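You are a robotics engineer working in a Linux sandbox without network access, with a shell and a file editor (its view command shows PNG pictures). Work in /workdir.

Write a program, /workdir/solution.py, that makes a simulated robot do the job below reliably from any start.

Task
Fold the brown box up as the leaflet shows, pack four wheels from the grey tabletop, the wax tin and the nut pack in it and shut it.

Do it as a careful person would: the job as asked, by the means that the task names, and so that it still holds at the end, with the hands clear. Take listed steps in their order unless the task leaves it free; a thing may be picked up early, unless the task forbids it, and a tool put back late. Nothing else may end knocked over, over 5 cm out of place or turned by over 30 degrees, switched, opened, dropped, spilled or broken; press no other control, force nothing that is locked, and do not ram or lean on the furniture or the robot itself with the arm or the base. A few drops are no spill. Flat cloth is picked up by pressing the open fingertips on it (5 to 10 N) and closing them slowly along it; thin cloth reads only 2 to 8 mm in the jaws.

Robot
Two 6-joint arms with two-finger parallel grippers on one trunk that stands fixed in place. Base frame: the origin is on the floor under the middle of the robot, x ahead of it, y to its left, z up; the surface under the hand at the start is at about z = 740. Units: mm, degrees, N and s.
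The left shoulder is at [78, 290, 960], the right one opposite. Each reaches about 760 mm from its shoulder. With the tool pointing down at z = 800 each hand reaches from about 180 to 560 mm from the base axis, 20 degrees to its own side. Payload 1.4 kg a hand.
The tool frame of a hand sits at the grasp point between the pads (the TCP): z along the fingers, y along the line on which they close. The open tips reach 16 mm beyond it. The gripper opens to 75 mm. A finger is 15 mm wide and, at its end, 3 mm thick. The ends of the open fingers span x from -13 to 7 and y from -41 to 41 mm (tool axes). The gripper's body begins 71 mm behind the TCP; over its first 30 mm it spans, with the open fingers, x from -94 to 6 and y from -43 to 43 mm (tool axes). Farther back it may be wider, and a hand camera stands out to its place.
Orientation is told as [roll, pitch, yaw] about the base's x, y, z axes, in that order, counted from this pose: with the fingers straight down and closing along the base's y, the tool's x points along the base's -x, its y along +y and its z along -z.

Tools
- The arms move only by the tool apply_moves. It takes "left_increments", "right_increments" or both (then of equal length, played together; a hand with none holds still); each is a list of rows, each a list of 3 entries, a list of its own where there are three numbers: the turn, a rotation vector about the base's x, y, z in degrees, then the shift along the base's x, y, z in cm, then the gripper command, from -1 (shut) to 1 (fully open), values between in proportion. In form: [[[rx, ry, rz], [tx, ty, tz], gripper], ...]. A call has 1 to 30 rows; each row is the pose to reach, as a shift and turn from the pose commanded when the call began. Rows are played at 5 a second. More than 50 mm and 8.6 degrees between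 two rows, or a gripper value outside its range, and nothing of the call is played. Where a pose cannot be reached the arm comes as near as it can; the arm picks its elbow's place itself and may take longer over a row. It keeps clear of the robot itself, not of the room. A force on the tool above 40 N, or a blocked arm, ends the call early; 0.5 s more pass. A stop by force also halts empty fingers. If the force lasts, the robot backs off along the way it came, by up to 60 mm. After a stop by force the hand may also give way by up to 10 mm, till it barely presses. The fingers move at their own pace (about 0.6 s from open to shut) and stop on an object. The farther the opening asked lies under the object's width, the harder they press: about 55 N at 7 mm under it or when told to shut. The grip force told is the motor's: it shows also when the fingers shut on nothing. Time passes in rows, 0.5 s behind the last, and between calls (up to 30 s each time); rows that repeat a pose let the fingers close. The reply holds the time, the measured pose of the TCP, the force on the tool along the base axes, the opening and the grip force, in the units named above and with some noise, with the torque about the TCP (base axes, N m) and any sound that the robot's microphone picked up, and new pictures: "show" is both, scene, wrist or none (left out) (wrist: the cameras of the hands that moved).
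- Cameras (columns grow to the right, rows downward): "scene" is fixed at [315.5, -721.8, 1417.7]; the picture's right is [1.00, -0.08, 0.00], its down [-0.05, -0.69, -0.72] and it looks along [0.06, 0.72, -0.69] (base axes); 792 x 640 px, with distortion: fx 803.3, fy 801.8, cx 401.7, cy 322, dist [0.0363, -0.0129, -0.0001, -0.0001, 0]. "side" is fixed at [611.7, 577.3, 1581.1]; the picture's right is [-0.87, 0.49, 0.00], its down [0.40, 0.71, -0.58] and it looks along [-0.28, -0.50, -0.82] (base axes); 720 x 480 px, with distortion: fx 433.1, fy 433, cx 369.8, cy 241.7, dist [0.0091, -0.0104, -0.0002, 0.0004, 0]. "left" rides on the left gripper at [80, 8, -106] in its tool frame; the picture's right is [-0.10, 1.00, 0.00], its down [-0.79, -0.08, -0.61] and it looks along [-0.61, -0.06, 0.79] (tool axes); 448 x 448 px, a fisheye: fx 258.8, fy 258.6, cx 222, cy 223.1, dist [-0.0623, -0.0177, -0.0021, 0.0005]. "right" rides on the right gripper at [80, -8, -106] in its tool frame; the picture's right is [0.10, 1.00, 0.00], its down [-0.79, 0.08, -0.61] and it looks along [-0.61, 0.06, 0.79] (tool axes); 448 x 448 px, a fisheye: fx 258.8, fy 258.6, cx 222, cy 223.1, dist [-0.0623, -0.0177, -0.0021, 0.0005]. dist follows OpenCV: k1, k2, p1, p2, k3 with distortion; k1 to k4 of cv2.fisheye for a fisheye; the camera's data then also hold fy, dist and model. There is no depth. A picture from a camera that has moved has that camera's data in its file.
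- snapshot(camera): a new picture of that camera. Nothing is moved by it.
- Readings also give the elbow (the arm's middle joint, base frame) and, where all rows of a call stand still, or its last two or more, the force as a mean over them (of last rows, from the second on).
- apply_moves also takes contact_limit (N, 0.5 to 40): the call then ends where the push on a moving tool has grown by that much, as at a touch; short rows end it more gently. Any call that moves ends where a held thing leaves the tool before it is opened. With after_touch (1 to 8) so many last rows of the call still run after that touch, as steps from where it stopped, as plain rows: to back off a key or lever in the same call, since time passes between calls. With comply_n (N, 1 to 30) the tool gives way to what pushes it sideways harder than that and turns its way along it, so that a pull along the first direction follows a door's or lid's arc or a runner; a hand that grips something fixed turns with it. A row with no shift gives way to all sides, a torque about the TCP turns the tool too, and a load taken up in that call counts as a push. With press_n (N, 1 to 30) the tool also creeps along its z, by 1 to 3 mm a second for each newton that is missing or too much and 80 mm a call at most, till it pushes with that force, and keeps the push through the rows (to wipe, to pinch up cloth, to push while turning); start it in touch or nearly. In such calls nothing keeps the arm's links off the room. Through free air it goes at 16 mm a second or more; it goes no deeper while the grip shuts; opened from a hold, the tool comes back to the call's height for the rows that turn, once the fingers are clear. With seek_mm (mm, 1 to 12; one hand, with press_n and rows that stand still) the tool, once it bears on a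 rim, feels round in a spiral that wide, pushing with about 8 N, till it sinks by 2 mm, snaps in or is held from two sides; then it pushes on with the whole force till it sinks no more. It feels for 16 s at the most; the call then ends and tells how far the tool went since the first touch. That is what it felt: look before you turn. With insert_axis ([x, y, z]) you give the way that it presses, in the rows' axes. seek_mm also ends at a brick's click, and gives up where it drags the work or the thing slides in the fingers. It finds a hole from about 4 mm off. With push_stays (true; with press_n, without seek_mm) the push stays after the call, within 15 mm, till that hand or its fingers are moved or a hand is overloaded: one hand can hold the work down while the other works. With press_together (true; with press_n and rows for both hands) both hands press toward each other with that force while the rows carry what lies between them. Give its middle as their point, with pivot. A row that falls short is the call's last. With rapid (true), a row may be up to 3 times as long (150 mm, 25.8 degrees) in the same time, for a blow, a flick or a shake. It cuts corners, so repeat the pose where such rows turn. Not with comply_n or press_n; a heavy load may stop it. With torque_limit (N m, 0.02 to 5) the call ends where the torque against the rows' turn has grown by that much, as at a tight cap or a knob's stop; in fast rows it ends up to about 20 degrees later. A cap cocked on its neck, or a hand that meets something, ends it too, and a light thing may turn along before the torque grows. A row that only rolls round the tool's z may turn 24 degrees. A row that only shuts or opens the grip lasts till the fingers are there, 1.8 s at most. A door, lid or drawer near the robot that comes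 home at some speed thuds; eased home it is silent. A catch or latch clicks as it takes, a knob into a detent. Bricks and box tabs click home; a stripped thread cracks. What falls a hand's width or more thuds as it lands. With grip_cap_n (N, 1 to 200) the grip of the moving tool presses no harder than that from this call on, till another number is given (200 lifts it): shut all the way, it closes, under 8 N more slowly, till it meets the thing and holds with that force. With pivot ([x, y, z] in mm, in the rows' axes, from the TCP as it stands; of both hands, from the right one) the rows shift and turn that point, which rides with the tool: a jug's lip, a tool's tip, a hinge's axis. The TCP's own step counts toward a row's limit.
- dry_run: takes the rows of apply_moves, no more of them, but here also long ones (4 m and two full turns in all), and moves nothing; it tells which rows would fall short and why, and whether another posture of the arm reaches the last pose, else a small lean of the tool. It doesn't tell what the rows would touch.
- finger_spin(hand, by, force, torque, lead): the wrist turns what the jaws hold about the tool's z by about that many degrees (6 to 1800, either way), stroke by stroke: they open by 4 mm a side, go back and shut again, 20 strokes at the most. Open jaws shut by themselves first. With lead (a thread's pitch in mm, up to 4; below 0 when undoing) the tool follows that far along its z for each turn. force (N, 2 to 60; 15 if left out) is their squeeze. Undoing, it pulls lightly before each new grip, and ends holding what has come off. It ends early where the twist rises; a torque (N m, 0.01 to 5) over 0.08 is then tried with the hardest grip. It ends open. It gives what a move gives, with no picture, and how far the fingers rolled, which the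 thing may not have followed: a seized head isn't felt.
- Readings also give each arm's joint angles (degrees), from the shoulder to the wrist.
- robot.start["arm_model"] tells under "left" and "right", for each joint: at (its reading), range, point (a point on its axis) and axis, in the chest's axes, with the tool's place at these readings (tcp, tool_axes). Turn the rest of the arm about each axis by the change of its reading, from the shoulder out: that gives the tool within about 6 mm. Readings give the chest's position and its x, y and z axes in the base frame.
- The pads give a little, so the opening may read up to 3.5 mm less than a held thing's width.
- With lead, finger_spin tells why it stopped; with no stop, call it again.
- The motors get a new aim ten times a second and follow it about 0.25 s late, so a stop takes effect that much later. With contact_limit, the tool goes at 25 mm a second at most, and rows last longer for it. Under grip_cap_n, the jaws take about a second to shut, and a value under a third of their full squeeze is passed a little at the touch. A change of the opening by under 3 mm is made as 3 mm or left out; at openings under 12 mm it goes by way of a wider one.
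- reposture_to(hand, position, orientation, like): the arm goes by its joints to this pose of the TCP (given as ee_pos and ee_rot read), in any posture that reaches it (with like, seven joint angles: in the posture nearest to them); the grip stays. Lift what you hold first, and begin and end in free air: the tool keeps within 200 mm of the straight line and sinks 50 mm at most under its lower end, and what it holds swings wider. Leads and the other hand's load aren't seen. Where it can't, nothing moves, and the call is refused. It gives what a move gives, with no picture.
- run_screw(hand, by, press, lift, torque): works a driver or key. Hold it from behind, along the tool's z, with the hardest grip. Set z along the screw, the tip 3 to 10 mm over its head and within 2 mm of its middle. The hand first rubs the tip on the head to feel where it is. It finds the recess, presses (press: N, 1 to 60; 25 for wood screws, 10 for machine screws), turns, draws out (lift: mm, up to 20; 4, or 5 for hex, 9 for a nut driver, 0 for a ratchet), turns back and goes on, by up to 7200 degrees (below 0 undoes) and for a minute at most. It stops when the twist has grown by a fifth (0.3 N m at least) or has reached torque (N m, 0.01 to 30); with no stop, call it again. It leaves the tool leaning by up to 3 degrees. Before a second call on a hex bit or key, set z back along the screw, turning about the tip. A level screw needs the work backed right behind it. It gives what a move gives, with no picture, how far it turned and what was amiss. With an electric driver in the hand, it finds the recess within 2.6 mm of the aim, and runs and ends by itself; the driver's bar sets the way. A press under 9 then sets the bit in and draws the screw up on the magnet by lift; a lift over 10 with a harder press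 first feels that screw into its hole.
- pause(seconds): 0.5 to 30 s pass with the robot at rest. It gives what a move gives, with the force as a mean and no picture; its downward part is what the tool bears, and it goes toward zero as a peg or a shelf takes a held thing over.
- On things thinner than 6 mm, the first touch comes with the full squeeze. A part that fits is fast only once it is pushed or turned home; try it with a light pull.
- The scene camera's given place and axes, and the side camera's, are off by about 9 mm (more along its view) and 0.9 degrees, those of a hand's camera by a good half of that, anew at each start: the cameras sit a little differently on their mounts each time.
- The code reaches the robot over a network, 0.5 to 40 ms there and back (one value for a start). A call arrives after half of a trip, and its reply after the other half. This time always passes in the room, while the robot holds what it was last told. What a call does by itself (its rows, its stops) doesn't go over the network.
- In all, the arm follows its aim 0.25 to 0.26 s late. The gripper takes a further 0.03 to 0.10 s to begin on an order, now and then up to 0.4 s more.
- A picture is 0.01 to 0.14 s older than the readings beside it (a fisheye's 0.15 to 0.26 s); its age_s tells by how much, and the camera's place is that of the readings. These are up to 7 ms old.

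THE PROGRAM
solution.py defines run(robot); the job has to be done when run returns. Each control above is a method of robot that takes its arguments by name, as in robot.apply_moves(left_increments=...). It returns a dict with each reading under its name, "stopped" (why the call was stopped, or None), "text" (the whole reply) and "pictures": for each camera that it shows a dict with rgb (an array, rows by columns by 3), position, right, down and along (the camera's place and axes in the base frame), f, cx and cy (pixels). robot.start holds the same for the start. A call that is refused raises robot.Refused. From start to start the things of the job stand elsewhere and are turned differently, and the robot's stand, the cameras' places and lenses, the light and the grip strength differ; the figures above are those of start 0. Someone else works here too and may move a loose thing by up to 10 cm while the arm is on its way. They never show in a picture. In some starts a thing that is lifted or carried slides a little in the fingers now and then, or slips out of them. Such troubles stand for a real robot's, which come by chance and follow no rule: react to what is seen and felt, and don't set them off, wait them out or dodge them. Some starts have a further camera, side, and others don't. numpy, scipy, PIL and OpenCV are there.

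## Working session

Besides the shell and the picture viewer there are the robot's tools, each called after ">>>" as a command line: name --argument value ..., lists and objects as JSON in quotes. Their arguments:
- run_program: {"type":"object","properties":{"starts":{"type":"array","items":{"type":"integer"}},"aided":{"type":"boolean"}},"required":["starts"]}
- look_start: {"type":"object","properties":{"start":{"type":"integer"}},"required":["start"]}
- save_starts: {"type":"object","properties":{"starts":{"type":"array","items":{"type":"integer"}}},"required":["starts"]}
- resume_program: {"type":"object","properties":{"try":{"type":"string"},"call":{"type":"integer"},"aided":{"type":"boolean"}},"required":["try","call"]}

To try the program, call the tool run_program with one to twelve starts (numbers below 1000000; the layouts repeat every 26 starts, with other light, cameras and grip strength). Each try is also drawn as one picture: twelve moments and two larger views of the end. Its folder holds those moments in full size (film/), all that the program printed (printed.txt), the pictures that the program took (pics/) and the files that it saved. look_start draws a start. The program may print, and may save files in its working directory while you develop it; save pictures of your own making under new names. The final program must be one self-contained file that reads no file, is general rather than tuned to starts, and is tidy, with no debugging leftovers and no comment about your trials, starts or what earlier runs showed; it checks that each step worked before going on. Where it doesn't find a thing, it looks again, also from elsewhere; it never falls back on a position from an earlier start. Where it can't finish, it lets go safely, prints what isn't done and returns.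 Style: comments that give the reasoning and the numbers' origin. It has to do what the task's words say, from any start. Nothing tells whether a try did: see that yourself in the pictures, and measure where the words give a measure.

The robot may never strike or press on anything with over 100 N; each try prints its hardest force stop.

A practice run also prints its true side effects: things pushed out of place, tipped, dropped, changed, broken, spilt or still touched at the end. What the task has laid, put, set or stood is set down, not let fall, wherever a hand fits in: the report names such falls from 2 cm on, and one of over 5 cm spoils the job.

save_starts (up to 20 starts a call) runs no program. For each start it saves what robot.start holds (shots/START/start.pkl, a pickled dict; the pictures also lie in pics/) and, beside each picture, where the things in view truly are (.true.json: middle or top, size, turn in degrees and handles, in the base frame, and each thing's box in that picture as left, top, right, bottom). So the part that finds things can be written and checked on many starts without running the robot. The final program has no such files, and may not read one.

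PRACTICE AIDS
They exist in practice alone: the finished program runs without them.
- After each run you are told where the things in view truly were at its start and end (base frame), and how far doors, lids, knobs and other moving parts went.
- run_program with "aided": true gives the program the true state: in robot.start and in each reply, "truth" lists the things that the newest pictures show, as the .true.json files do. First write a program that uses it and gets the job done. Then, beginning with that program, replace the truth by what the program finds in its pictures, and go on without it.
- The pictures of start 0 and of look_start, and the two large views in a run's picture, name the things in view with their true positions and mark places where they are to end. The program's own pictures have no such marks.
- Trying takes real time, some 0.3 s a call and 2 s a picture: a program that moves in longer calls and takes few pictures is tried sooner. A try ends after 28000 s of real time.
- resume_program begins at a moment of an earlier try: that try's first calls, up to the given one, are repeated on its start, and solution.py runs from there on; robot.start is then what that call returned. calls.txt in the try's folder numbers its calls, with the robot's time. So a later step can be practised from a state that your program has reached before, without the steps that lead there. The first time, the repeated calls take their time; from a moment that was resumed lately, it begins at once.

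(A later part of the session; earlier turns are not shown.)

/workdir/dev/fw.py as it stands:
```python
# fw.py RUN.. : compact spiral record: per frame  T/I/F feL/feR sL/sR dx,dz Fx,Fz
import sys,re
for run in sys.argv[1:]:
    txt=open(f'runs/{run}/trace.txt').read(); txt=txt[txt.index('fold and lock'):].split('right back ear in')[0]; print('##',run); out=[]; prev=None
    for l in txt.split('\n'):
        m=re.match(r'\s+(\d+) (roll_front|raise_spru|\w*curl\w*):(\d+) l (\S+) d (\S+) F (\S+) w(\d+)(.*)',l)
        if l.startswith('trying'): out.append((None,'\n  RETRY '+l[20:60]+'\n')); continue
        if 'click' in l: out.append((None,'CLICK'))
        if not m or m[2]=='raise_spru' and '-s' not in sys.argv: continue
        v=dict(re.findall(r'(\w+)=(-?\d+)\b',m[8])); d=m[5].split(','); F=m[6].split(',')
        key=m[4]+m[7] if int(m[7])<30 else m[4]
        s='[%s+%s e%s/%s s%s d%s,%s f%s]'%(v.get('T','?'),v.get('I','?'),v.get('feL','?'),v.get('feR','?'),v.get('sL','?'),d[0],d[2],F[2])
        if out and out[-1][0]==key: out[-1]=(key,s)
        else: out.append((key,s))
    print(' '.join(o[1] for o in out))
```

```bash
cd /workdir; cat src/d_work.py; cat src/c_move.py
```

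```text
# ---------------------------------------------------------------- small moves and looks

TIP = A([0.0, 0.0, 15.7])           # the middle between the fingers' ends, in tool axes
TIP_EDGE = TIP + 6.7 * X            # their edge on the camera's side, which comes down first when the wrist leans that way
HOME = {"left": A([290.0, 220.0, 960.0]), "right": A([290.0, -380.0, 960.0])}       # out of the cameras' and each other's way
HAND_BALLS = len(hand_spheres(0)) + 2       # the first so many of the arm's balls are its hand and wrist
UPPER_ARM = slice(HAND_BALLS, HAND_BALLS + 8)


def gap_between(balls, others):
    return (cdist(balls[:, :3], others[:, :3]) - balls[:, 3:] - others[:, 3]).min()


def heading(hand, place):
    """The direction from the shoulder to that place."""
    x, y, _ = place - SHOULDER[hand]
    return np.degrees(np.arctan2(y, x))


def tool_axes(yaw=0.0, lean=(0, 0)):
    """Fingers down and turned by yaw, then the wrist leant by so many degrees toward +x and +y."""
    return turn([-lean[1], lean[0], 0]) @ turn(yaw * Z) @ DOWN


def leaning(yaw, lean):
    """Fingers down, the wrist leant toward the camera's side, and all turned by yaw. The jaws stay level."""
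    return turn(yaw * Z) @ turn(-lean * Y) @ DOWN


class Worker:
    """What folding and packing have in common: getting about, looking, and trying again."""

    def __init__(self, robot):
        self.belief = Belief()
        self.hands = Hands(robot, self.belief)
        self.fixed_cameras = [name for name in robot.start["pictures"] if name not in SIGN]
        self.last_out = "right"         # the hand that set out last; the other one may be holding the box for it

    def at(self, place, rot, opening, point=TIP, push=(0, 0, 0), panel="floor", angle=None, folds=()):
        """An aim given in the flat blank's coordinates, carried along by that panel (folded to that angle)."""
        angles = {**self.belief.angles(), **dict(folds), **({} if angle is None else {panel: angle})}
        axes, shift = panel_frames(angles, *self.belief.box())[panel]
        return Aim(axes @ A(place, float) + shift, axes @ rot, opening, point, axes @ A(push, float))

    def way(self, vector):
        """From the box's axes to the base's."""
        return self.belief.box()[0] @ A(vector, float)

    def in_box(self, place):
        rot, origin = self.belief.box()
        return (place - origin) @ rot

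    def angle(self, crease):
        return self.belief.angles()[crease]

    def opening(self, hand):
        return self.hands.reply[hand + "_opening"]

    def miss(self, hand):
        """From where the hand is to where it is meant to be."""
        aim = self.hands.aim(hand)
        return aim.place - self.hands.place(hand, aim.point)

    def tightness(self, hand, aim, obstacles=np.zeros((0, 3)), room=0):
        """How much clearance a pose lacks, 0 if none. By the readings, as the robot checks it: to the joints' ends, a stretched
        elbow, the base (kept clear below x = 163 and z = 850), the own upper arm and the other arm. By the true place:
        to the leaflet's corner and to the obstacles."""
        joints = inverse(hand, aim.tcp, aim.rot)
        if joints is None:
            return 999
        read = joints - self.belief.joint_error(hand)
        own, other = arm_spheres(hand, read, aim.opening), arm_spheres(OTHER[hand], self.hands.arms[OTHER[hand]].joints, 75)
        apart, folded = gap_between(own, other), gap_between(own[:HAND_BALLS], own[UPPER_ARM])
        x, _, z, radius = own[:HAND_BALLS].T
        base = (np.maximum(x - 163, z - 850) - radius).min()
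        x, y, z, _ = arm_spheres(hand, joints, aim.opening)[:HAND_BALLS].T
        leaflet = (np.maximum(np.interp(y, [30, 130, 400], [600, 550, 490]) + 0.3 * (z - TABLE) - x, 30 - y) - radius).min()
        gap = (cdist(obstacles, np.c_[x, y, z]) - radius).min(initial=room)
        lacks = [3 * (10 - joint_margin(read)), 52 - joints[2], 2 * (20 - base), 2 * (15 - folded), 3 * (45 - apart),
                 (10 - leaflet) / 4, 3 * (room - gap)]
        return np.maximum(lacks, 0).sum()

    def go(self, hand, *aims, **options):
        self.both({hand: list(aims)}, **options)

    def both(self, paths, yielding=False, **options):
        """Card that yields or snaps through is taken for a lost load or a blow, and stops the call.
        Where that is to be expected, go on from the nearest aim; only a third blow is a real obstacle."""
        first, blows = next(iter(paths)), 0
        for _ in range(8):
            if self.hands.move(paths, **options):
                return
            blows += "left the tool" not in self.hands.trouble
            if not (yielding and self.hands.reply["stopped"]) or blows == 3:
                break
            done = np.argmin([np.linalg.norm(aim.tcp - self.hands.place(first)) for aim in paths[first]])
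            paths = {hand: path[min(done, len(path) - 1):] for hand, path in paths.items()}
        raise Unfinished("a move was stopped: " + self.hands.trouble)

    def travel(self, hand, goal, *then, height=None, **options):
        """Through free air by the joints, which never leaves the arm's reach. The way arches over the whole box,
        or else up to the height given and as much more as keeps the hand off the card."""
        card, start = rim_points(self.belief.frames()), self.hands.aim(hand)
        height = card[:, 2].max() + 70 if height is None else TABLE + height

        def gap(aim):
            return (cdist(card, aim.balls[:, :3]) - aim.balls[:, 3]).min()

        first, last = self.hands.arms[hand].joints_for(start), self.hands.arms[hand].joints_for(goal)
        route, room = [], min(40, gap(start), gap(goal))
        for share in np.linspace(0, 1, 3 + int(np.abs(last - first).max() / 5))[1:-1]:
            tcp, rot = forward(hand, first + share * (last - first) + self.belief.joint_error(hand))[:2]
            aim = Aim(tcp, rot, start.opening + share * (goal.opening - start.opening))
            lift = max(0, min(height, *(end.tcp[2] + 2 * np.linalg.norm((tcp - end.tcp)[:2]) for end in (start, goal))) - tcp[2])
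            lift += next((more for more in range(0, 130, 10) if gap(aim.but((lift + more) * Z)) >= room - 3), 0)
            while lift > 0 and joint_margin(inverse(hand, tcp + lift * Z, rot)) < 3:
                lift = max(0, lift - 5)
            route.append(aim.but(lift * Z))
        if self.is_home(hand):
            self.last_out = hand
        self.go(hand, *route, goal, *then, speed=200, **options)

    def draw_back(self, hand, distance=50, opening=None):
        """Take the push off, so that the fingers don't shoot ahead, then open to that width and draw back along them."""
        aim = self.hands.aim(hand).but(push=0 * Z)
        if opening is not None:
            self.go(hand, aim, aim, aim.but(opening=opening), rest=2, yielding=True)
            aim = aim.but(opening=opening)
        self.go(hand, aim, aim.but(-distance * aim.rot[:, 2]), speed=120, yielding=True)

    def is_home(self, hand, within=30):
        return np.linalg.norm(self.hands.aim(hand).tcp - HOME[hand]) < within

    def go_home(self, hand):
        if not self.is_home(hand, 1):
            self.travel(hand, Aim(HOME[hand], DOWN, 75), grip_cap_n=200)
        self.hands.restate(hand)

    def withdraw(self, hand, distance=50, opening=None):
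        self.draw_back(hand, distance, opening)
        self.go_home(hand)

    def let_go(self):
        """After a mishap: open a little, draw back along the fingers and go home. The hand that holds the box goes
        last, since card that springs back against a finger would else hang on it."""
        for hand in (self.last_out, OTHER[self.last_out]):
            for _ in range(3):
                try:
                    if not self.is_home(hand):
                        self.draw_back(hand, 60, min(75, self.opening(hand) + 20))
                    self.go_home(hand)
                    break
                except Unfinished as trouble:
                    print(f"while the {hand} hand let go, {trouble}")

    def touch(self, hand, aim):
        """Come down on the aim's place and only then push: a blow at speed would stop the arm."""
        free = aim.but(push=0 * Z)
        self.travel(hand, free.but(70 * Z), free.but(12 * Z))
        self.go(hand, free.but(-4 * Z), speed=20)
        self.go(hand, aim.but(-Z))

    # ----- looking

    def look_from(self, hand, aim, **options):
        self.travel(hand, aim, rest=2, show="wrist", **options)
        return self.hands.look([hand])[0]

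    def look_at(self, hand, target, height=170):
        """Point the fingers at the target from the shoulder's side, as near as the box and the other arm allow.
        If the robot ends the move short of that, the view from where the hand got to will do."""
        yaw, card = heading(hand, target), rim_points(self.belief.frames())
        aims = [Aim(target, leaning(yaw + more, lean), 75, (height + rise) / cos(lean) * Z)
                for rise in (0, 60, 120) for more in (0, 35, -35) for lean in (22, 8, 35)]
        try:
            return self.look_from(hand, min(aims, key=lambda aim: self.tightness(hand, aim, card, 60)))
        except Unfinished:
            if self.hands.reply["stopped"]:
                raise
        self.go(hand, self.hands.aim(hand), rest=2, show="wrist")
        return self.hands.look([hand])[0]

    def observe(self, hands=(), creases=()):
        """Find the box anew with the fixed cameras and with these hands, which are free; if need be from higher up
        and farther afield. The hands look between the box's middle and the panels whose creases are to be measured.
        Returns the views."""
        panels = [self.at([*PANELS[name].corners.mean(0), 0], DOWN, 0, panel=name).place for name in creases]
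        middle = self.belief.box()[1]
        target = middle + 0.7 * (np.mean(panels, 0) - middle) if panels else middle
        for height, distance, angle in ((170, 130, 30), (260, 250, 90)):
            views = self.hands.look(self.fixed_cameras)
            for hand in hands:
                views.append(self.look_at(hand, target, height))
                self.go_home(hand)
            self.belief.box_may_have_moved(8, 3)
            if self.belief.track(views, creases, distance, angle):
                return views
        raise Unfinished("the box was not found again in the shape that it should have")

    def find_blank(self):
        """Look at the middle of the table with all cameras, from one pair of places after another."""
        for x, y, z in ((330, 150, 980), (400, 170, 1040), (260, 220, 1020)):
            self.both({hand: [Aim([x, s * y, z], tool_axes(-s * 20), 75)] for hand, s in SIGN.items()}, speed=150, rest=2, show="both")
            views = self.hands.look(SIGN)
            for view in views:
                self.belief.measure_fingertips(view)
                self.go_home(view.name)
            views += self.hands.look(self.fixed_cameras)
            self.belief.assume_box(400, 0, 0, 30, 6)        # the search goes out from the middle of the table
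            if self.belief.track(views, distance=300, angle=60):
                return
        raise Unfinished("the flat box was not found")

    def survey(self):
        """Find the flat blank, and measure each arm's errors on it in three postures that differ in all joints."""
        self.find_blank()
        for hand, s in SIGN.items():
            for place, yaw, lean in (((60, s * 20, 110), -s * 60, (0, 0)), ((50, s * 90, 90), s * 20, (0, s * 25)),
                                     ((110, s * 40, 130), 0, (-15, 0))):
                aim = self.at(place, tool_axes(yaw, lean), 75, (0, 0, 0))
                inward = -turn(heading(hand, aim.place) * Z) @ X
                aims = [aim.but(shift * inward) for shift in range(0, 300, 20)]
                view = self.look_from(hand, min(aims, key=lambda aim: self.tightness(hand, aim)))
                self.belief.measure_fingertips(view)
                self.belief.fit([view])
            self.go_home(hand)

    # ----- trying again

    def recover(self, trouble):
        print("trying again, since", trouble)
        self.let_go()

    def attempt(self, step, done, creases=(), tries=4):
        """Do a step, which begins and ends with the hands clear, and look. Do it again while it isn't done."""
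        for _ in range(tries):
            if done():
                return
            try:
                step()
            except Unfinished as trouble:
                self.recover(trouble)
            self.observe(SIGN, creases)
        if not done():
            raise Unfinished(f"it did not work in {tries} tries")


# ---------------------------------------------------------------- moving the hands

def grip_command(opening):
    return float(np.clip(opening / 37.5 - 1, -1, 1))


class Aim:
    """Where a hand is truly to be: a point of the tool at a place, pushing with a force (N) there."""

    def __init__(self, place, rot, opening, point=(0, 0, 0), push=(0, 0, 0)):
        self.place, self.rot, self.opening = A(place, float), rot, opening
        self.point, self.push = A(point, float), A(push, float)

    @property
    def tcp(self):
        return self.place - self.rot @ self.point

    @property
    def balls(self):
        balls = hand_spheres(self.opening)
        return np.c_[balls[:, :3] @ self.rot.T + self.tcp, balls[:, 3]]

    @property
    def lowest(self):
        return (self.balls[:, 2] - self.balls[:, 3]).min()

    def but(self, shift=(0, 0, 0), **changes):
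        """The same aim, shifted or with some fields changed."""
        fields = dict(place=self.place + shift, rot=self.rot, opening=self.opening, point=self.point, push=self.push)
        return Aim(**{**fields, **changes})

    def turned(self, vector, centre):
        swing = turn(vector)
        return self.but(place=centre + swing @ (self.place - centre), rot=swing @ self.rot)

    def toward(self, goal, share):
        start = self.tcp + self.rot @ goal.point
        return Aim(start + share * (goal.place - start), turn(share * turn_vector(goal.rot @ self.rot.T)) @ self.rot,
                   self.opening + share * (goal.opening - self.opening), goal.point, self.push + share * (goal.push - self.push))


class Arm:
    """Turns true aims into commands: undoes the reading error, and leads by friction and by the push wanted."""

    def __init__(self, hand, belief, reply):
        self.hand, self.belief = hand, belief
        self.restart(reply, reply[hand + "_opening"])

    def restart(self, reply, opening):
        """At the start and after a stop the robot's command is where the arm stands."""
        self.command = read_pose(reply, self.hand)
        self.joints, self.lead = read_joints(reply, self.hand), np.zeros(6)
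        self.aim = Aim(*self.true_pose(reply), opening)

    def true_pose(self, reply):
        joints = inverse(self.hand, *read_pose(reply, self.hand))
        joints = read_joints(reply, self.hand) if joints is None else joints
        return forward(self.hand, joints + self.belief.joint_error(self.hand))[:2]

    def joints_for(self, aim):
        joints = inverse(self.hand, aim.tcp, aim.rot)
        if joint_margin(joints) < -6:       # the readings may be off by that much, so a little beyond the range may do
            raise Unfinished(f"the {self.hand} hand does not reach {aim.tcp.round()}")
        return joints - self.belief.joint_error(self.hand)

    def force_for(self, miss):
        """The push that it takes to move the aim's point so much farther against the joints' give."""
        _, _, pivots, axes = forward(self.hand, self.joints)
        levers = np.cross(axes, self.aim.place - pivots)
        return np.linalg.solve(levers.T @ (levers / JOINT_STIFFNESS[:, None]) / 1000, miss)

    def command_for(self, aim, joints):
        """Each joint is led by its friction in the way that it moves, and by its give under the push."""
        self.lead = np.clip(self.lead + 4 * (joints - self.joints), -JOINT_LAG, JOINT_LAG)
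        self.joints, self.aim = joints, aim
        _, _, pivots, axes = forward(self.hand, joints + self.belief.joint_error(self.hand))
        torques = rows_dot(np.cross(aim.place - pivots, aim.push), axes) / 1000
        wanted = joints + self.lead + np.degrees(torques / JOINT_STIFFNESS)
        return *forward(self.hand, np.clip(wanted, JOINT_RANGE[:, 0], JOINT_RANGE[:, 1]))[:2], aim.opening


class Hands:
    """Plays paths of aims on the robot, and keeps its newest reply."""

    def __init__(self, robot, belief):
        self.robot, self.belief, self.reply, self.trouble = robot, belief, robot.start, None
        self.arms = {hand: Arm(hand, belief, self.reply) for hand in SIGN}
        self.stopped, self.clicks = set(), 0

    def aim(self, hand):
        return self.arms[hand].aim

    def place(self, hand, point=(0, 0, 0)):
        """Where that point of the tool truly is now."""
        tcp, rot = self.arms[hand].true_pose(self.reply)
        return tcp + rot @ A(point, float)

    def move(self, paths, speed=60, rest=0, show="none", **options):
        """Take each hand through its aims, in step, at up to speed mm/s. Returns whether nothing stopped them."""
        aims = {hand: [self.aim(hand)] for hand in paths}
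        for k in range(max(map(len, paths.values()))):
            legs = {hand: (aims[hand][-1], path[min(k, len(path) - 1)]) for hand, path in paths.items()}
            count = int(np.ceil(max(self.rows_needed(*leg, speed) for leg in legs.values())))
            for hand, (start, goal) in legs.items():
                aims[hand] += [start.toward(goal, i / count) for i in range(1, count + 1)]
        joints = {hand: [self.arms[hand].joints_for(aim) for aim in aims[hand][1:]] for hand in paths}      # all must be in reach
        rows = {hand: list(map(self.arms[hand].command_for, aims[hand][1:], joints[hand])) for hand in paths}
        return self.play({hand: rows[hand] + rows[hand][-1:] * rest for hand in paths}, show, options)

    @staticmethod
    def rows_needed(start, goal, speed):
        """At five rows a second; a row adds at most 5 N, 7 degrees and the 25 mm that the jaws manage in that time."""
        return max(1, np.linalg.norm(goal.tcp - start.tcp) / (speed / 5), np.linalg.norm(goal.push - start.push) / 5,
                   np.linalg.norm(turn_vector(goal.rot @ start.rot.T)) / min(7, speed / 10), abs(goal.opening - start.opening) / 25)

    def play(self, rows, show, options):
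        """Send the rows, split so that no step passes 50 mm or 8.6 degrees and no call has over 30."""
        fine, last = {hand: [] for hand in rows}, {hand: self.arms[hand].command for hand in rows}
        for k in range(len(next(iter(rows.values())))):
            steps = {hand: (rows[hand][k][0] - last[hand][0], turn_vector(rows[hand][k][1] @ last[hand][1].T)) for hand in rows}
            parts = 1 + int(max(max(np.linalg.norm(shift) / 45, np.linalg.norm(swing) / 8) for shift, swing in steps.values()))
            for hand, (shift, swing) in steps.items():
                fine[hand] += [(last[hand][0] + shift * i / parts, turn(swing * i / parts) @ last[hand][1], rows[hand][k][2])
                               for i in range(1, parts + 1)]
                last[hand] = rows[hand][k]
        total = len(next(iter(fine.values())))
        for first in range(0, total, 30):
            call = {}
            for hand in fine:
                tcp, rot = self.arms[hand].command
                call[hand + "_increments"] = [[turn_vector(r @ rot.T).tolist(), ((p - tcp) / 10).tolist(), grip_command(opening)]
                                              for p, r, opening in fine[hand][first:first + 30]]
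                self.arms[hand].command = fine[hand][first:first + 30][-1][:2]
            self.trouble = self.send(**call, show=show if first + 30 >= total else "none", **options)
            if self.trouble:
                self.stopped = set(SIGN)
                for hand, arm in self.arms.items():
                    arm.restart(self.reply, fine[hand][first][2] if hand in fine else arm.aim.opening)
                return False
        return True

    def send(self, **call):
        """Returns why the call ended early, if it did."""
        try:
            self.reply = self.robot.apply_moves(**call)
        except self.robot.Refused as refusal:
            return f"it was refused ({refusal})"
        self.clicks += str(self.reply.get("heard")).count("click")
        return self.reply["stopped"] or "; ".join(line for line in self.reply["text"].splitlines() if "out of reach" in line)

    def restate(self, hand):
        """Rows count from the robot's command, which after a stop is known only roughly. A move by the joints,
        in free air and to where the hand is meant to be anyway, sets it exactly. If refused, it waits for next time."""
        if hand in self.stopped:
            tcp, rot = self.arms[hand].command
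            angles = Rotation.from_matrix(rot @ DOWN.T).as_euler("xyz", degrees=True)
            with suppress(self.robot.Refused):
                self.reply = self.robot.reposture_to(hand=hand, position=tcp.tolist(), orientation=angles.tolist(),
                                                     like=self.reply[hand + "_joint angles"])
                self.stopped.remove(hand)

    def look(self, names):
        """New views from these cameras, taken at rest."""
        views = []
        for name in names:
            if name not in self.reply["pictures"]:
                self.reply = {**self.reply, "pictures": {**self.reply["pictures"], **self.robot.snapshot(camera=name)["pictures"]}}
            if name in SIGN:
                self.belief.arm_has_moved(name, read_joints(self.reply, name))
            views.append(self.belief.view(name, self.reply))
        return views
```

```bash
cd /workdir; python3 dev/fw.py 074_start2002 074_start3004 074_start2011 074_start2020 074_start121 074_start3001 074_start2007 074_start3002
```

```text
## 074_start2002
[12+10 e94/105 s78 d-1,-2 f2] [22+13 e95/110 s78 d-1,-3 f4] [35+13 e97/111 s78 d-2,-5 f5] [47+13 e100/111 s80 d-4,-5 f4] [66+10 e104/111 s84 d-2,-5 f4] [63+8 e97/95 s84 d12,5 f5] [82+16 e100/91 s84 d-2,1 f10] [82+19 e106/91 s86 d-2,4 f11] [82+19 e115/91 s90 d4,6 f10] [81+20 e119/91 s92 d7,11 f20] [79+24 e116/91 s91 d7,16 f24] [?+122 e90/95 s87 d13,11 f4] 
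  RETRY the left hand does not hold the front wa
 [24+68 e89/91 s82 d-3,-10 f-2] [24+68 e89/91 s82 d2,-3 f-1] [6+96 e89/91 s82 d-4,-3 f0] [?+103 e89/91 s82 d-1,0 f-0] [2+105 e89/91 s82 d-1,3 f12] [3+105 e88/91 s82 d-0,7 f19] [5+107 e88/91 s84 d10,3 f1] 
  RETRY the left hand does not hold the front wa
 [22+68 e88/91 s82 d-1,-8 f-3] [22+68 e88/91 s82 d5,1 f1] [23+71 e88/91 s82 d3,2 f1] [2+104 e89/91 s82 d-3,0 f3] [-2+107 e98/91 s83 d1,3 f2] [?+109 e97/91 s85 d-0,7 f20] [9+109 e88/90 s87 d-4,10 f25] [3+114 e95/96 s88 d13,8 f4] 
  RETRY the left hand does not hold the front wa
 [21+68 e92/91 s82 d-1,-15 f-2] [21+67 e92/91 s82 d3,-2 f0] [2+94 e92/91 s82 d-1,-2 f-0] [?+96 e92/91 s82 d2,1 f-0] [10+98 e90/91 s83 d-5,-1 f11] [10+98 e89/91 s83 d-3,4 f12] [13+99 e87/91 s84 d6,-2 f0] 
  RETRY the left hand does not hold the front wa

## 074_start3004
[12+10 e93/100 s? d-2,-3 f1] [22+12 e95/112 s77 d0,-3 f4] [35+13 e98/112 s78 d-1,-5 f4] [48+12 e102/112 s79 d-3,-5 f4] [67+9 e105/111 s84 d-0,-5 f2] [35+? e92/89 s82 d2,-3 f1] [35+? e92/89 s82 d0,-3 f-0] [35+? e92/89 s82 d1,0 f0] [35+? e92/89 s82 d1,2 f1] [36+? e92/89 s82 d-2,-4 f10] [37+? e92/89 s82 d-1,-1 f9] [35+? e92/89 s82 d-1,-1 f6] [27+? e92/89 s82 d-1,4 f4] [29+? e92/89 s82 d-8,4 f10] [16+-4 e92/90 s82 d3,14 f10] [8+-4 e92/90 s82 d0,15 f8] [45+10 e91/89 s81 d6,5 f1] [52+12 e91/89 s81 d2,2 f3] [68+15 e91/89 s81 d-3,-5 f4] [84+13 e92/89 s81 d-8,-9 f1] [48+5 e94/89 s82 d2,-5 f-1] [48+5 e92/89 s82 d0,-2 f0] [48+5 e92/89 s82 d-1,0 f0] [47+5 e92/89 s82 d-2,3 f2] [40+4 e92/89 s82 d-1,5 f1] [53+7 e92/89 s82 d-11,-12 f0] [49+7 e92/89 s82 d-6,-6 f-1] [52+7 e92/89 s82 d-2,-8 f-0] [38+4 e92/89 s82 d-12,8 f10] [4+? e92/90 s82 d3,14 f8] 
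  RETRY the left hand does not hold the front wa
 [47+4 e92/89 s81 d5,-1 f1] [56+6 e92/89 s81 d2,-2 f3] [72+8 e92/89 s81 d-4,-5 f3] [74+10 e104/89 s84 d2,-6 f4] [76+12 e109/94 s87 d3,-3 f5] [81+13 e106/94 s89 d8,1 f4] [86+20 e102/94 s91 d3,2 f6] [81+35 e101/94 s92 d3,4 f6] [88+53 e93/93 s89 d1,-4 f9] [87+65 e90/90 s89 d1,-4 f4] [91+70 e90/90 s89 d1,-5 f3] [79+88 e90/91 s89 d2,-5 f2] [70+108 e90/90 s88 d1,-4 f-0] [70+108 e90/90 s88 d1,-6 f1] [71+109 e90/90 s88 d2,-6 f0] CLICK
## 074_start2011
[12+9 e92/99 s78 d-1,-3 f3] [19+13 e94/109 s78 d-0,-2 f4] [33+13 e96/110 s78 d-1,-5 f5] [41+13 e98/111 s79 d-4,-3 f5] [62+11 e103/110 s83 d0,-4 f2] [65+11 e99/100 s84 d12,5 f5] [80+14 e98/98 s88 d8,-3 f5] [77+28 e97/97 s88 d3,-0 f6] [76+43 e96/96 s88 d2,1 f6] [85+56 e93/93 s89 d-1,-3 f11] [88+61 e92/92 s89 d1,-4 f6] [90+69 e90/90 s89 d-0,-6 f4] [82+82 e91/92 s89 d2,-5 f3] [72+100 e91/90 s88 d1,-5 f3] [69+111 e90/90 s88 d0,-4 f1] CLICK
## 074_start2020
[12+9 e94/106 s? d-1,-4 f3] [21+12 e95/113 s77 d-1,-4 f2] [30+12 e96/113 s77 d-4,-3 f6] [49+12 e101/113 s80 d-3,-6 f5] [66+8 e102/110 s84 d5,-2 f2] [74+11 e98/92 s86 d12,0 f5] [82+15 e98/94 s88 d9,-2 f5] [87+22 e96/94 s90 d5,-1 f6] [89+35 e93/93 s89 d3,0 f5] [90+52 e92/92 s89 d2,-2 f8] [90+63 e90/90 s89 d2,-5 f4] [90+72 e90/90 s89 d2,-6 f3] [76+94 e90/90 s88 d3,-5 f0] [70+108 e90/90 s88 d2,-6 f1] [70+110 e90/90 s88 d2,-6 f-2] CLICK
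## 074_start121
[12+9 e92/96 s? d-1,-3 f3] [20+12 e94/110 s78 d-1,-4 f3] [32+13 e96/111 s78 d-2,-4 f4] [44+12 e100/111 s79 d-4,-5 f5] [62+9 e102/110 s83 d1,-3 f2] [66+11 e99/97 s85 d12,3 f6] [80+14 e98/95 s88 d7,-3 f5] [84+22 e96/94 s89 d1,-2 f5] [85+33 e95/94 s89 d0,-1 f5] [88+48 e93/93 s89 d-1,-4 f9] [86+64 e90/90 s89 d-1,-6 f-1] [84+76 e90/90 s89 d-2,-7 f2] [77+89 e91/91 s88 d-0,-7 f2] [69+105 e91/90 s88 d-1,-7 f2] [69+111 e90/90 s88 d-1,-6 f-0] CLICK
## 074_start3001
[11+9 e93/102 s76 d-0,-1 f3] [21+13 e95/111 s76 d1,-2 f4] [32+13 e98/112 s77 d-1,-3 f5] [44+13 e101/112 s78 d-3,-4 f4] [64+12 e107/112 s82 d-1,-5 f4] [72+10 e108/111 s85 d-1,-2 f6] [73+14 e106/106 s86 d8,4 f8] [74+28 e105/103 s89 d4,2 f10] [64+53 e101/100 s90 d2,3 f10] [86+58 e90/90 s89 d2,-7 f2] [90+60 e90/90 s89 d2,-1 f-0] [93+67 e90/90 s90 d-0,-4 f5] [83+82 e90/90 s89 d2,-3 f3] [71+101 e91/90 s88 d2,-3 f3] [69+111 e90/90 s88 d2,-2 f2] CLICK
## 074_start2007
[11+8 e92/97 s79 d-2,-4 f3] [19+12 e96/113 s79 d-2,-4 f2] [33+12 e96/113 s79 d-3,-5 f4] [47+13 e99/114 s80 d-5,-5 f7] [58+14 e100/114 s83 d-6,-5 f9] [59+23 e99/110 s84 d-8,-1 f11] [63+27 e100/107 s85 d1,5 f8] [64+45 e97/98 s87 d4,0 f10] [83+46 e94/94 s88 d3,-5 f8] [88+53 e93/93 s89 d2,-6 f7] [90+62 e92/92 s89 d2,-5 f6] [90+71 e90/90 s89 d1,-5 f3] [80+85 e91/90 s89 d4,-5 f2] [70+106 e90/90 s88 d1,-8 f0] [70+111 e90/90 s88 d1,-7 f1] CLICK
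## 074_start3002
[12+9 e94/104 s79 d-1,-3 f2] [18+12 e96/113 s79 d-2,-4 f4] [33+12 e96/113 s79 d-3,-5 f3] [46+13 e99/113 s80 d-5,-5 f4] [60+14 e100/112 s83 d-5,-6 f7] [62+16 e100/110 s84 d-3,1 f6] [65+21 e100/107 s85 d5,5 f5] [68+29 e101/102 s86 d2,5 f10] [69+43 e99/100 s88 d-0,4 f11] [88+52 e93/93 s89 d-1,-6 f7] [90+58 e91/91 s89 d-0,-5 f5] [91+69 e91/91 s89 d-1,-7 f1] [77+90 e91/91 s88 d0,-6 f1] [70+106 e90/90 s88 d-1,-7 f2] [69+112 e90/90 s88 d-1,-6 f0] CLICK
```

```bash
cd /workdir; awk '/fold and lock/{f=1} f' runs/074_start2002/trace.txt | head -120 | cut -c1-220
```

```text
== 6 fold and lock the front wall (real 657)
  7 take_side:1579 r 15,-126,75 d 1,-0,-0 F 2,0,0 w36 
  7 take_side:1581 r 15,-116,26 d -0,-1,-0 F -1,-0,3 w36 
  7 take_side:1582 r 15,-116,26 d -1,1,0 F -2,-1,1 w2 
  7 relax:1480 r 14,-115,26 d 1,0,1 F 7,0,-0 w2 
  7 hold_for_f:1751 r 14,-109,27 d 0,0,2 F -9,-4,1 w2 
  7 carry_box:1514 r -39,-99,27 d 0,1,0 F 4,1,-1 w2 
  7 look_at:1108 l 0,0,0 d -1,1,-3 F -0,0,2 w73 box=435,-64,742,-50,0 sR=92 beR=-2 feR=90 feL=92
  7 observe:1126 l -312,79,221 d -0,0,1 F 2,-1,-2 w73 
  8 OBS 430,-70,-50 -> 432,-65,-50 err [-3.5 -0.7  0.2] 97% 
  8 tip_box:1533 r 23,-114,47 d 1,-0,-1 F -1,-1,1 w2 
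  8 raise_fron:1760 l -200,25,17 d 1,1,-1 F -0,-1,3 w0 
  8 raise_fron:1761 l -155,25,14 d -4,1,-4 F -1,0,-1 w0 
  8 raise_fron:1763 r 17,-114,26 d 4,0,-1 F 4,1,2 w2 
  8 raise_fron:1764 l -149,25,21 d 1,4,3 F -2,-0,-4 w0 
  8 raise_fron:1765 l -80,25,78 d 6,1,7 F -6,0,3 w42 
  9 roll_front:1786 r 10,-114,26 d 5,0,-1 F 3,2,2 w2 box=440,-72,741,-51,0 sR=89 I=5 T=6 F=86 feL=91 beR=-2 feR=90
  10 roll_front:1787 l -70,25,85 d -1,-1,-2 F -7,-1,2 w48 box=440,-72,741,-52,0 sR=88 T=12 I=10 F=91 feL=94 beR=-2 feR=105 sL=78
  11 roll_front:1787 l -62,25,84 d -1,-1,-3 F -9,-0,4 w55 box=440,-72,741,-52,0 sR=88 T=22 I=13 F=91 feL=95 beR=-2 feR=110 sL=78
  12 roll_front:1787 l -54,25,80 d -2,-2,-5 F -6,1,5 w59 box=441,-73,741,-52,0 sR=88 T=35 I=13 F=91 feL=97 beR=-2 feR=111 sL=78
  13 roll_front:1787 l -47,25,75 d -5,-2,-5 F -6,-0,6 w63 box=441,-73,741,-52,0 sR=88 T=46 I=13 F=91 feL=100 beR=-2 feR=111 sL=80
  14 roll_front:1787 l -47,25,75 d -4,-1,-5 F -2,0,4 w63 box=441,-73,741,-52,0 sR=88 T=47 I=13 F=91 feL=100 beR=-2 feR=111 sL=80
  15 roll_front:1787 l -47,25,75 d -4,-1,-5 F -5,0,5 w63 box=441,-73,741,-52,0 sR=88 T=47 I=13 F=91 feL=100 beR=-2 feR=111 sL=80
  16 roll_front:1787 l -47,25,75 d -4,-1,-5 F -4,0,4 w63 box=441,-73,741,-52,0 sR=88 T=47 I=13 F=91 feL=100 beR=-2 feR=111 sL=80
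  17 roll_front:1789 l -43,25,67 d -4,-3,-8 F -5,0,7 w63 box=441,-73,741,-52,0 sR=88 T=65 F=91 I=12 feL=104 beR=-2 feR=111 sL=84
  18 roll_front:1789 l -43,25,67 d -4,-2,-7 F -5,-1,5 w63 box=441,-73,741,-52,0 sR=88 T=66 F=91 I=12 feL=104 beR=-2 feR=111 sL=84
  19 roll_front:1789 l -43,25,67 d -4,-1,-7 F -5,0,4 w63 box=441,-73,741,-52,0 sR=88 T=66 F=91 I=11 feL=104 beR=-2 feR=111 sL=84
  20 roll_front:1789 l -43,25,67 d -2,-1,-5 F -7,-0,4 w63 box=441,-73,741,-52,0 sR=88 T=66 I=10 F=91 feL=104 beR=-2 feR=111 sL=84
  21 roll_front:1789 l -41,25,59 d 12,1,11 F -8,-0,3 w60 box=441,-73,741,-52,0 sR=88 I=9 T=62 F=91 feL=99 beR=-2 feR=107 sL=84
  22 roll_front:1789 l -41,25,59 d 12,0,10 F -4,-0,5 w60 box=441,-73,741,-52,0 sR=88 I=10 T=62 F=91 feL=99 beR=-2 feR=107 sL=84
  23 roll_front:1789 l -41,25,59 d 13,-0,8 F -1,1,5 w60 box=441,-73,741,-52,0 sR=88 I=10 T=64 F=91 feL=99 beR=-2 feR=105 sL=84
  24 roll_front:1789 l -41,25,59 d 12,-0,5 F -2,0,5 w60 box=441,-73,741,-52,0 sR=88 I=8 T=63 F=89 feL=97 beR=-2 feR=95 sL=84
  25 roll_front:1789 l -40,25,50 d -2,-0,1 F -8,-1,10 w54 box=441,-73,741,-52,0 sR=88 I=16 T=82 F=73 feL=100 beR=-2 feR=91 sL=84
  26 roll_front:1789 l -41,25,42 d -2,-1,4 F -7,-0,11 w54 box=441,-73,741,-52,0 sR=88 I=19 T=82 F=77 feL=106 beR=-2 feR=91 sL=86
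  27 roll_front:1789 l -44,25,34 d 4,-1,6 F -8,0,10 w54 box=441,-73,741,-52,0 sR=88 I=19 T=82 F=84 feL=115 beR=-2 feR=91 sL=90
  28 roll_front:1790 l -83,25,24 d 6,0,12 F -7,-1,14 w54 box=441,-73,741,-52,0 sR=88 I=19 T=82 F=87 feL=119 beR=-2 feR=91 sL=92
  29 roll_front:1790 l -83,25,24 d 6,-0,12 F -5,0,17 w54 box=441,-73,741,-52,0 sR=88 I=19 T=82 F=87 feL=119 beR=-2 feR=91 sL=92
  30 roll_front:1790 l -83,25,24 d 6,-1,12 F -4,-0,19 w54 box=441,-73,741,-52,0 sR=88 I=20 T=81 F=87 feL=119 beR=-2 feR=91 sL=92
  31 roll_front:1790 l -83,25,24 d 7,-1,11 F -0,-1,20 w54 box=441,-73,741,-52,0 sR=88 I=20 T=81 F=87 feL=119 beR=-2 feR=91 sL=92
  32 roll_front:1790 l -83,25,19 d 8,-0,16 F -1,-0,22 w54 box=441,-73,741,-52,0 sR=88 I=21 T=81 F=86 feL=117 beR=-2 feR=91 sL=91
  33 roll_front:1790 l -83,25,19 d 8,-0,16 F -0,-0,25 w54 box=441,-73,741,-52,0 sR=88 I=21 T=81 F=86 feL=117 beR=-2 feR=91 sL=91
  34 roll_front:1790 l -83,25,19 d 7,-1,16 F -4,-0,24 w54 box=441,-73,741,-52,0 sR=88 I=24 T=79 F=85 feL=116 beR=-2 feR=91 sL=91
  35 roll_front:1790 l -83,25,19 d 7,-1,16 F -2,-0,24 w54 box=441,-73,741,-52,0 sR=88 I=24 T=79 F=85 feL=116 beR=-2 feR=91 sL=91
  36 roll_front:1793 l -83,25,20 d 10,2,17 F -3,-1,10 w53 box=441,-73,741,-52,0 sR=88 I=34 T=71 F=84 feL=112 beR=-2 feR=91 sL=90
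  37 roll_front:1793 l -83,25,20 d 2,3,16 F -4,0,8 w46 box=441,-73,741,-52,0 sR=88 I=107 T=13 F=76 feL=88 beR=-2 feR=88 sL=88
  38 roll_front:1793 l -83,25,20 d 5,2,16 F 1,1,7 w46 box=441,-73,741,-52,0 sR=88 I=108 T=12 F=76 feL=88 beR=-2 feR=88 sL=88
  39 roll_front:1793 l -83,25,20 d 12,-1,11 F -4,-3,5 w42 box=441,-73,741,-52,0 sR=90 I=120 F=86 feL=92 beR=-2 feR=97 sL=87
  40 roll_front:1793 l -83,25,20 d 13,-1,11 F 2,1,4 w42 box=441,-73,741,-52,0 sR=90 I=122 F=85 feL=90 beR=-2 feR=95 sL=87
trying again, since the left hand does not hold the front wall
  40 let_go:1082 l -83,25,20 d 4,-1,9 F -0,-1,0 w62 
  40 let_go:1082 l -83,49,75 d -0,0,-1 F -3,-2,-2 w62 
  40 let_go:1083 l -320,70,220 d 0,0,1 F 2,1,1 w74 
  40 let_go:1082 r 10,-114,26 d 2,-1,0 F 0,0,-0 w22 
  40 let_go:1082 r 30,-115,83 d -1,-1,0 F -0,0,-2 w22 
  40 let_go:1083 r 146,-308,220 d -1,-0,0 F 3,3,1 w75 
  40 look_at:1108 l -60,0,38 d -3,2,-2 F -4,0,-1 w74 box=438,-72,742,-51,0 I=67 T=18 F=52 feR=91 feL=89 sR=83 sL=82 beR=-2
  40 observe:1126 l -320,70,220 d -1,1,1 F 4,3,2 w74 
  40 look_at:1108 r -60,0,38 d 1,-1,-1 F -0,-3,-1 w75 box=438,-72,742,-51,0 I=67 feR=91 T=18 sR=83 F=52 feL=89 beR=-2 sL=82
  40 observe:1126 r 146,-308,220 d -0,-2,1 F 1,1,2 w75 
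  41 OBS 437,-73,-51 -> 434,-73,-51 err [-3.8 -1.   0. ] 98% F=50/52 T=35/18 I=53/67 sR=82/83
  41 take_side:1579 r 15,-122,76 d -1,-0,-1 F 0,-0,-0 w35 
  41 take_side:1581 r 15,-115,26 d -1,-3,-1 F 1,-1,1 w35 
  41 take_side:1582 r 15,-115,26 d -2,-1,-1 F -1,-1,2 w2 
  41 relax:1480 r 13,-116,26 d -0,0,0 F 2,2,0 w2 
  41 hold_for_f:1751 r 13,-112,26 d -0,-0,1 F -1,-1,0 w2 
  41 carry_box:1514 r 10,-113,26 d 1,1,1 F 1,1,0 w2 
  41 look_at:1108 l 0,0,0 d -3,2,-3 F 0,-0,1 w74 box=436,-70,742,-51,0 sR=92 beR=-2 feR=91 I=67 T=18 F=52 feL=89
  41 observe:1126 l -313,79,220 d -2,-0,0 F 0,-1,-1 w74 
  42 OBS 430,-70,-50 -> 433,-71,-51 err [-3.2 -1.2  0.2] 86% T=31/18 I=55/67
  43 raise_spru:1776 l -126,25,110 d -2,-0,-3 F 0,1,2 w71 box=436,-70,742,-51,0 sR=92 T=18 I=67 beR=-2 F=52 feR=91 feL=89
  44 raise_spru:1777 l -91,25,75 d -1,1,-3 F -3,0,2 w71 box=435,-70,742,-51,0 sR=92 T=18 I=67 F=52 feL=89 beR=-2 feR=91
  45 raise_spru:1778 l -73,25,70 d 9,-0,11 F -7,-1,2 w57 box=435,-70,741,-51,0 sR=92 I=68 T=23 F=59 feL=89 beR=-2 feR=91 sL=82
  46 raise_spru:1778 l -73,25,70 d 8,-0,9 F 1,-1,-0 w57 box=435,-70,741,-51,0 sR=92 I=68 T=23 F=57 feL=89 beR=-2 feR=91 sL=82
  47 raise_spru:1778 l -73,25,70 d 6,-1,6 F -1,-1,1 w57 box=435,-70,741,-51,0 sR=92 I=68 T=23 F=52 feL=89 beR=-2 feR=91 sL=82
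  48 raise_spru:1778 l -73,25,70 d 4,-1,2 F -1,-1,0 w57 box=435,-70,741,-51,0 sR=92 I=68 T=24 F=52 feL=89 beR=-2 feR=91 sL=82
  49 raise_spru:1778 l -62,25,67 d -2,-0,-1 F -3,1,-1 w57 box=435,-69,741,-51,0 sR=92 I=68 T=24 F=51 feL=89 beR=-2 feR=91 sL=82
  50 raise_spru:1778 l -51,25,63 d -5,-2,-4 F -4,1,1 w57 box=435,-69,741,-51,0 sR=92 I=68 T=24 F=52 feL=89 beR=-2 feR=91 sL=82
  51 raise_spru:1778 l -51,25,63 d -3,-1,-4 F -1,1,2 w57 box=435,-69,741,-51,0 sR=92 I=68 T=24 F=53 feL=89 beR=-2 feR=91 sL=82
  52 raise_spru:1778 l -40,25,57 d -5,-1,-4 F -4,-1,0 w57 box=435,-69,741,-51,0 sR=92 I=68 T=24 F=63 feL=89 beR=-2 feR=91 sL=82
  53 raise_spru:1778 l -40,25,57 d -4,-1,-3 F -6,-0,-0 w57 box=435,-69,741,-51,0 sR=92 I=68 T=24 F=64 feL=89 beR=-2 feR=91 sL=82
  54 roll_front:1786 r 12,-115,26 d 2,2,-0 F 2,3,2 w2 box=435,-70,742,-51,0 sR=88 I=68 T=24 F=64 feL=89 beR=-2 feR=91 sL=82
  55 roll_front:1789 l -41,25,59 d -19,-10,-23 F -3,-1,1 w60 box=435,-70,741,-51,0 sR=88 T=24 F=52 I=68 feL=89 beR=-2 feR=91 sL=82
  56 roll_front:1789 l -41,25,59 d -12,-8,-18 F 1,-0,1 w60 box=435,-70,741,-51,0 sR=88 I=68 F=52 T=24 feL=89 beR=-2 feR=91 sL=82
  57 roll_front:1789 l -41,25,59 d -7,-7,-14 F 0,0,0 w60 box=435,-70,741,-51,0 sR=88 I=68 F=53 T=24 feL=89 beR=-2 feR=91 sL=82
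  58 roll_front:1789 l -41,25,59 d -3,-6,-10 F -2,0,-2 w60 box=435,-70,741,-51,0 sR=88 I=68 T=24 F=58 feL=89 beR=-2 feR=91 sL=82
  59 roll_front:1789 l -40,25,50 d 2,-6,-3 F -5,0,-1 w53 box=435,-70,742,-51,0 I=68 sR=88 T=24 F=77 feL=89 beR=-2 feR=91 sL=82
  60 roll_front:1789 l -41,25,42 d -4,-5,-3 F -10,-0,0 w47 box=436,-70,742,-51,0 I=96 sR=88 T=6 F=75 feL=89 beR=-2 feR=91 sL=82
  61 roll_front:1789 l -44,25,34 d -1,-3,0 F -14,-1,-0 w46 box=437,-70,743,-52,1 I=103 sR=89 F=82 feL=89 beR=-2 feR=91 sL=82
  62 roll_front:1790 l -83,25,24 d -1,-6,3 F -3,0,12 w46 box=437,-70,741,-52,0 I=105 sR=88 T=2 F=83 feL=89 beR=-2 feR=91 sL=82
  63 roll_front:1790 l -83,25,19 d 0,-5,8 F -0,-0,13 w46 box=437,-70,741,-52,0 I=105 sR=88 T=3 F=82 feL=88 beR=-2 feR=91 sL=82
  64 roll_front:1790 l -83,25,19 d 1,-6,8 F 2,1,16 w46 box=437,-70,741,-52,0 I=105 sR=88 T=3 F=82 feL=88 beR=-2 feR=91 sL=82
  65 roll_front:1790 l -83,25,19 d 0,-6,7 F -1,1,17 w46 box=437,-70,741,-52,0 I=105 sR=88 T=3 F=81 feL=88 beR=-2 feR=91 sL=82
  66 roll_front:1790 l -83,25,19 d -0,-5,7 F -4,-1,19 w46 box=437,-70,741,-52,0 I=105 sR=88 T=3 F=81 feL=88 beR=-2 feR=91 sL=82
  67 roll_front:1793 l -83,25,20 d 4,-4,8 F -0,-0,8 w46 box=437,-70,741,-52,0 I=105 sR=88 T=3 F=81 feL=88 beR=-2 feR=91 sL=82
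  68 roll_front:1793 l -83,25,20 d 7,-3,9 F 2,-0,7 w46 box=437,-70,741,-52,0 I=105 sR=88 T=3 F=80 feL=88 beR=-2 feR=91 sL=82
  69 roll_front:1793 l -83,25,20 d 9,-3,9 F 0,0,5 w46 box=437,-70,741,-52,0 I=104 sR=88 T=3 F=80 feL=88 beR=-2 feR=91 sL=82
  70 roll_front:1793 l -83,25,20 d 8,-13,2 F -6,-6,3 w45 box=437,-70,741,-52,0 I=107 sR=88 F=80 T=5 feL=88 beR=-2 feR=91 sL=84
  71 roll_front:1793 l -83,25,20 d 10,-13,3 F 5,-3,1 w45 box=437,-70,741,-52,0 I=107 sR=88 F=80 T=5 feL=88 beR=-2 feR=91 sL=84
trying again, since the left hand does not hold the front wall
  71 let_go:1082 l -83,25,20 d 2,-4,2 F 3,1,0 w66 
  71 let_go:1082 l -83,49,75 d -1,0,-1 F -4,-2,-3 w66 
  71 let_go:1083 l -316,73,220 d 1,0,0 F 5,3,1 w75 
  71 let_go:1082 r 12,-115,26 d -1,-0,1 F 0,1,-0 w22 
  71 let_go:1082 r 33,-115,82 d -1,-1,0 F -0,1,-3 w22 
  71 let_go:1083 r 149,-306,220 d -1,-1,1 F 2,3,1 w75 
  71 look_at:1108 l -73,0,30 d -2,0,-3 F -4,0,-1 w75 box=433,-70,741,-51,0 I=67 T=17 F=52 feR=91 feL=88 sR=83 sL=82 beR=-2
  71 observe:1126 l -316,73,220 d -2,0,-0 F 5,3,2 w75 
  71 look_at:1108 r -73,0,30 d -1,-1,-1 F 0,-3,-1 w75 box=433,-70,741,-51,0 I=67 feR=91 T=17 sR=83 F=52 feL=88 beR=-2 sL=82
  71 observe:1126 r 149,-306,220 d -1,-1,1 F 0,-1,-0 w75 
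  72 OBS 433,-71,-51 -> 429,-71,-51 err [-3.8 -1.   0.4] 99% F=51/52 T=43/17 I=41/67 sR=82/83
  72 take_side:1579 r 15,-122,76 d -2,-2,-1 F -0,-1,1 w35 
  72 take_side:1581 r 15,-115,26 d -1,-2,-0 F -0,0,1 w35 
  72 take_side:1582 r 15,-115,26 d -1,-0,-1 F 0,-1,2 w2 
  72 relax:1480 r 14,-115,25 d 0,0,0 F 1,-0,2 w2 
  72 hold_for_f:1751 r 14,-111,25 d -1,1,2 F -2,-4,1 w2 
  72 carry_box:1514 r 15,-109,25 d -1,1,1 F -2,-2,2 w2 
  72 look_at:1108 l 0,0,0 d -4,2,-4 F -1,-0,0 w75 box=434,-67,742,-50,0 sR=92 beR=-2 feR=91 I=67 T=17 F=52 feL=88
  72 observe:1126 l -313,79,220 d -1,-0,0 F 1,1,-0 w75 
  73 OBS 430,-70,-50 -> 431,-68,-50 err [-3.4 -1.2 -0.2] 80% T=37/17 I=46/67
  74 raise_spru:1776 l -127,25,111 d -1,-2,-3 F -0,-0,2 w69 box=434,-67,742,-50,0 sR=92 T=17 I=67 beR=-2 F=52 feR=91 feL=88
```

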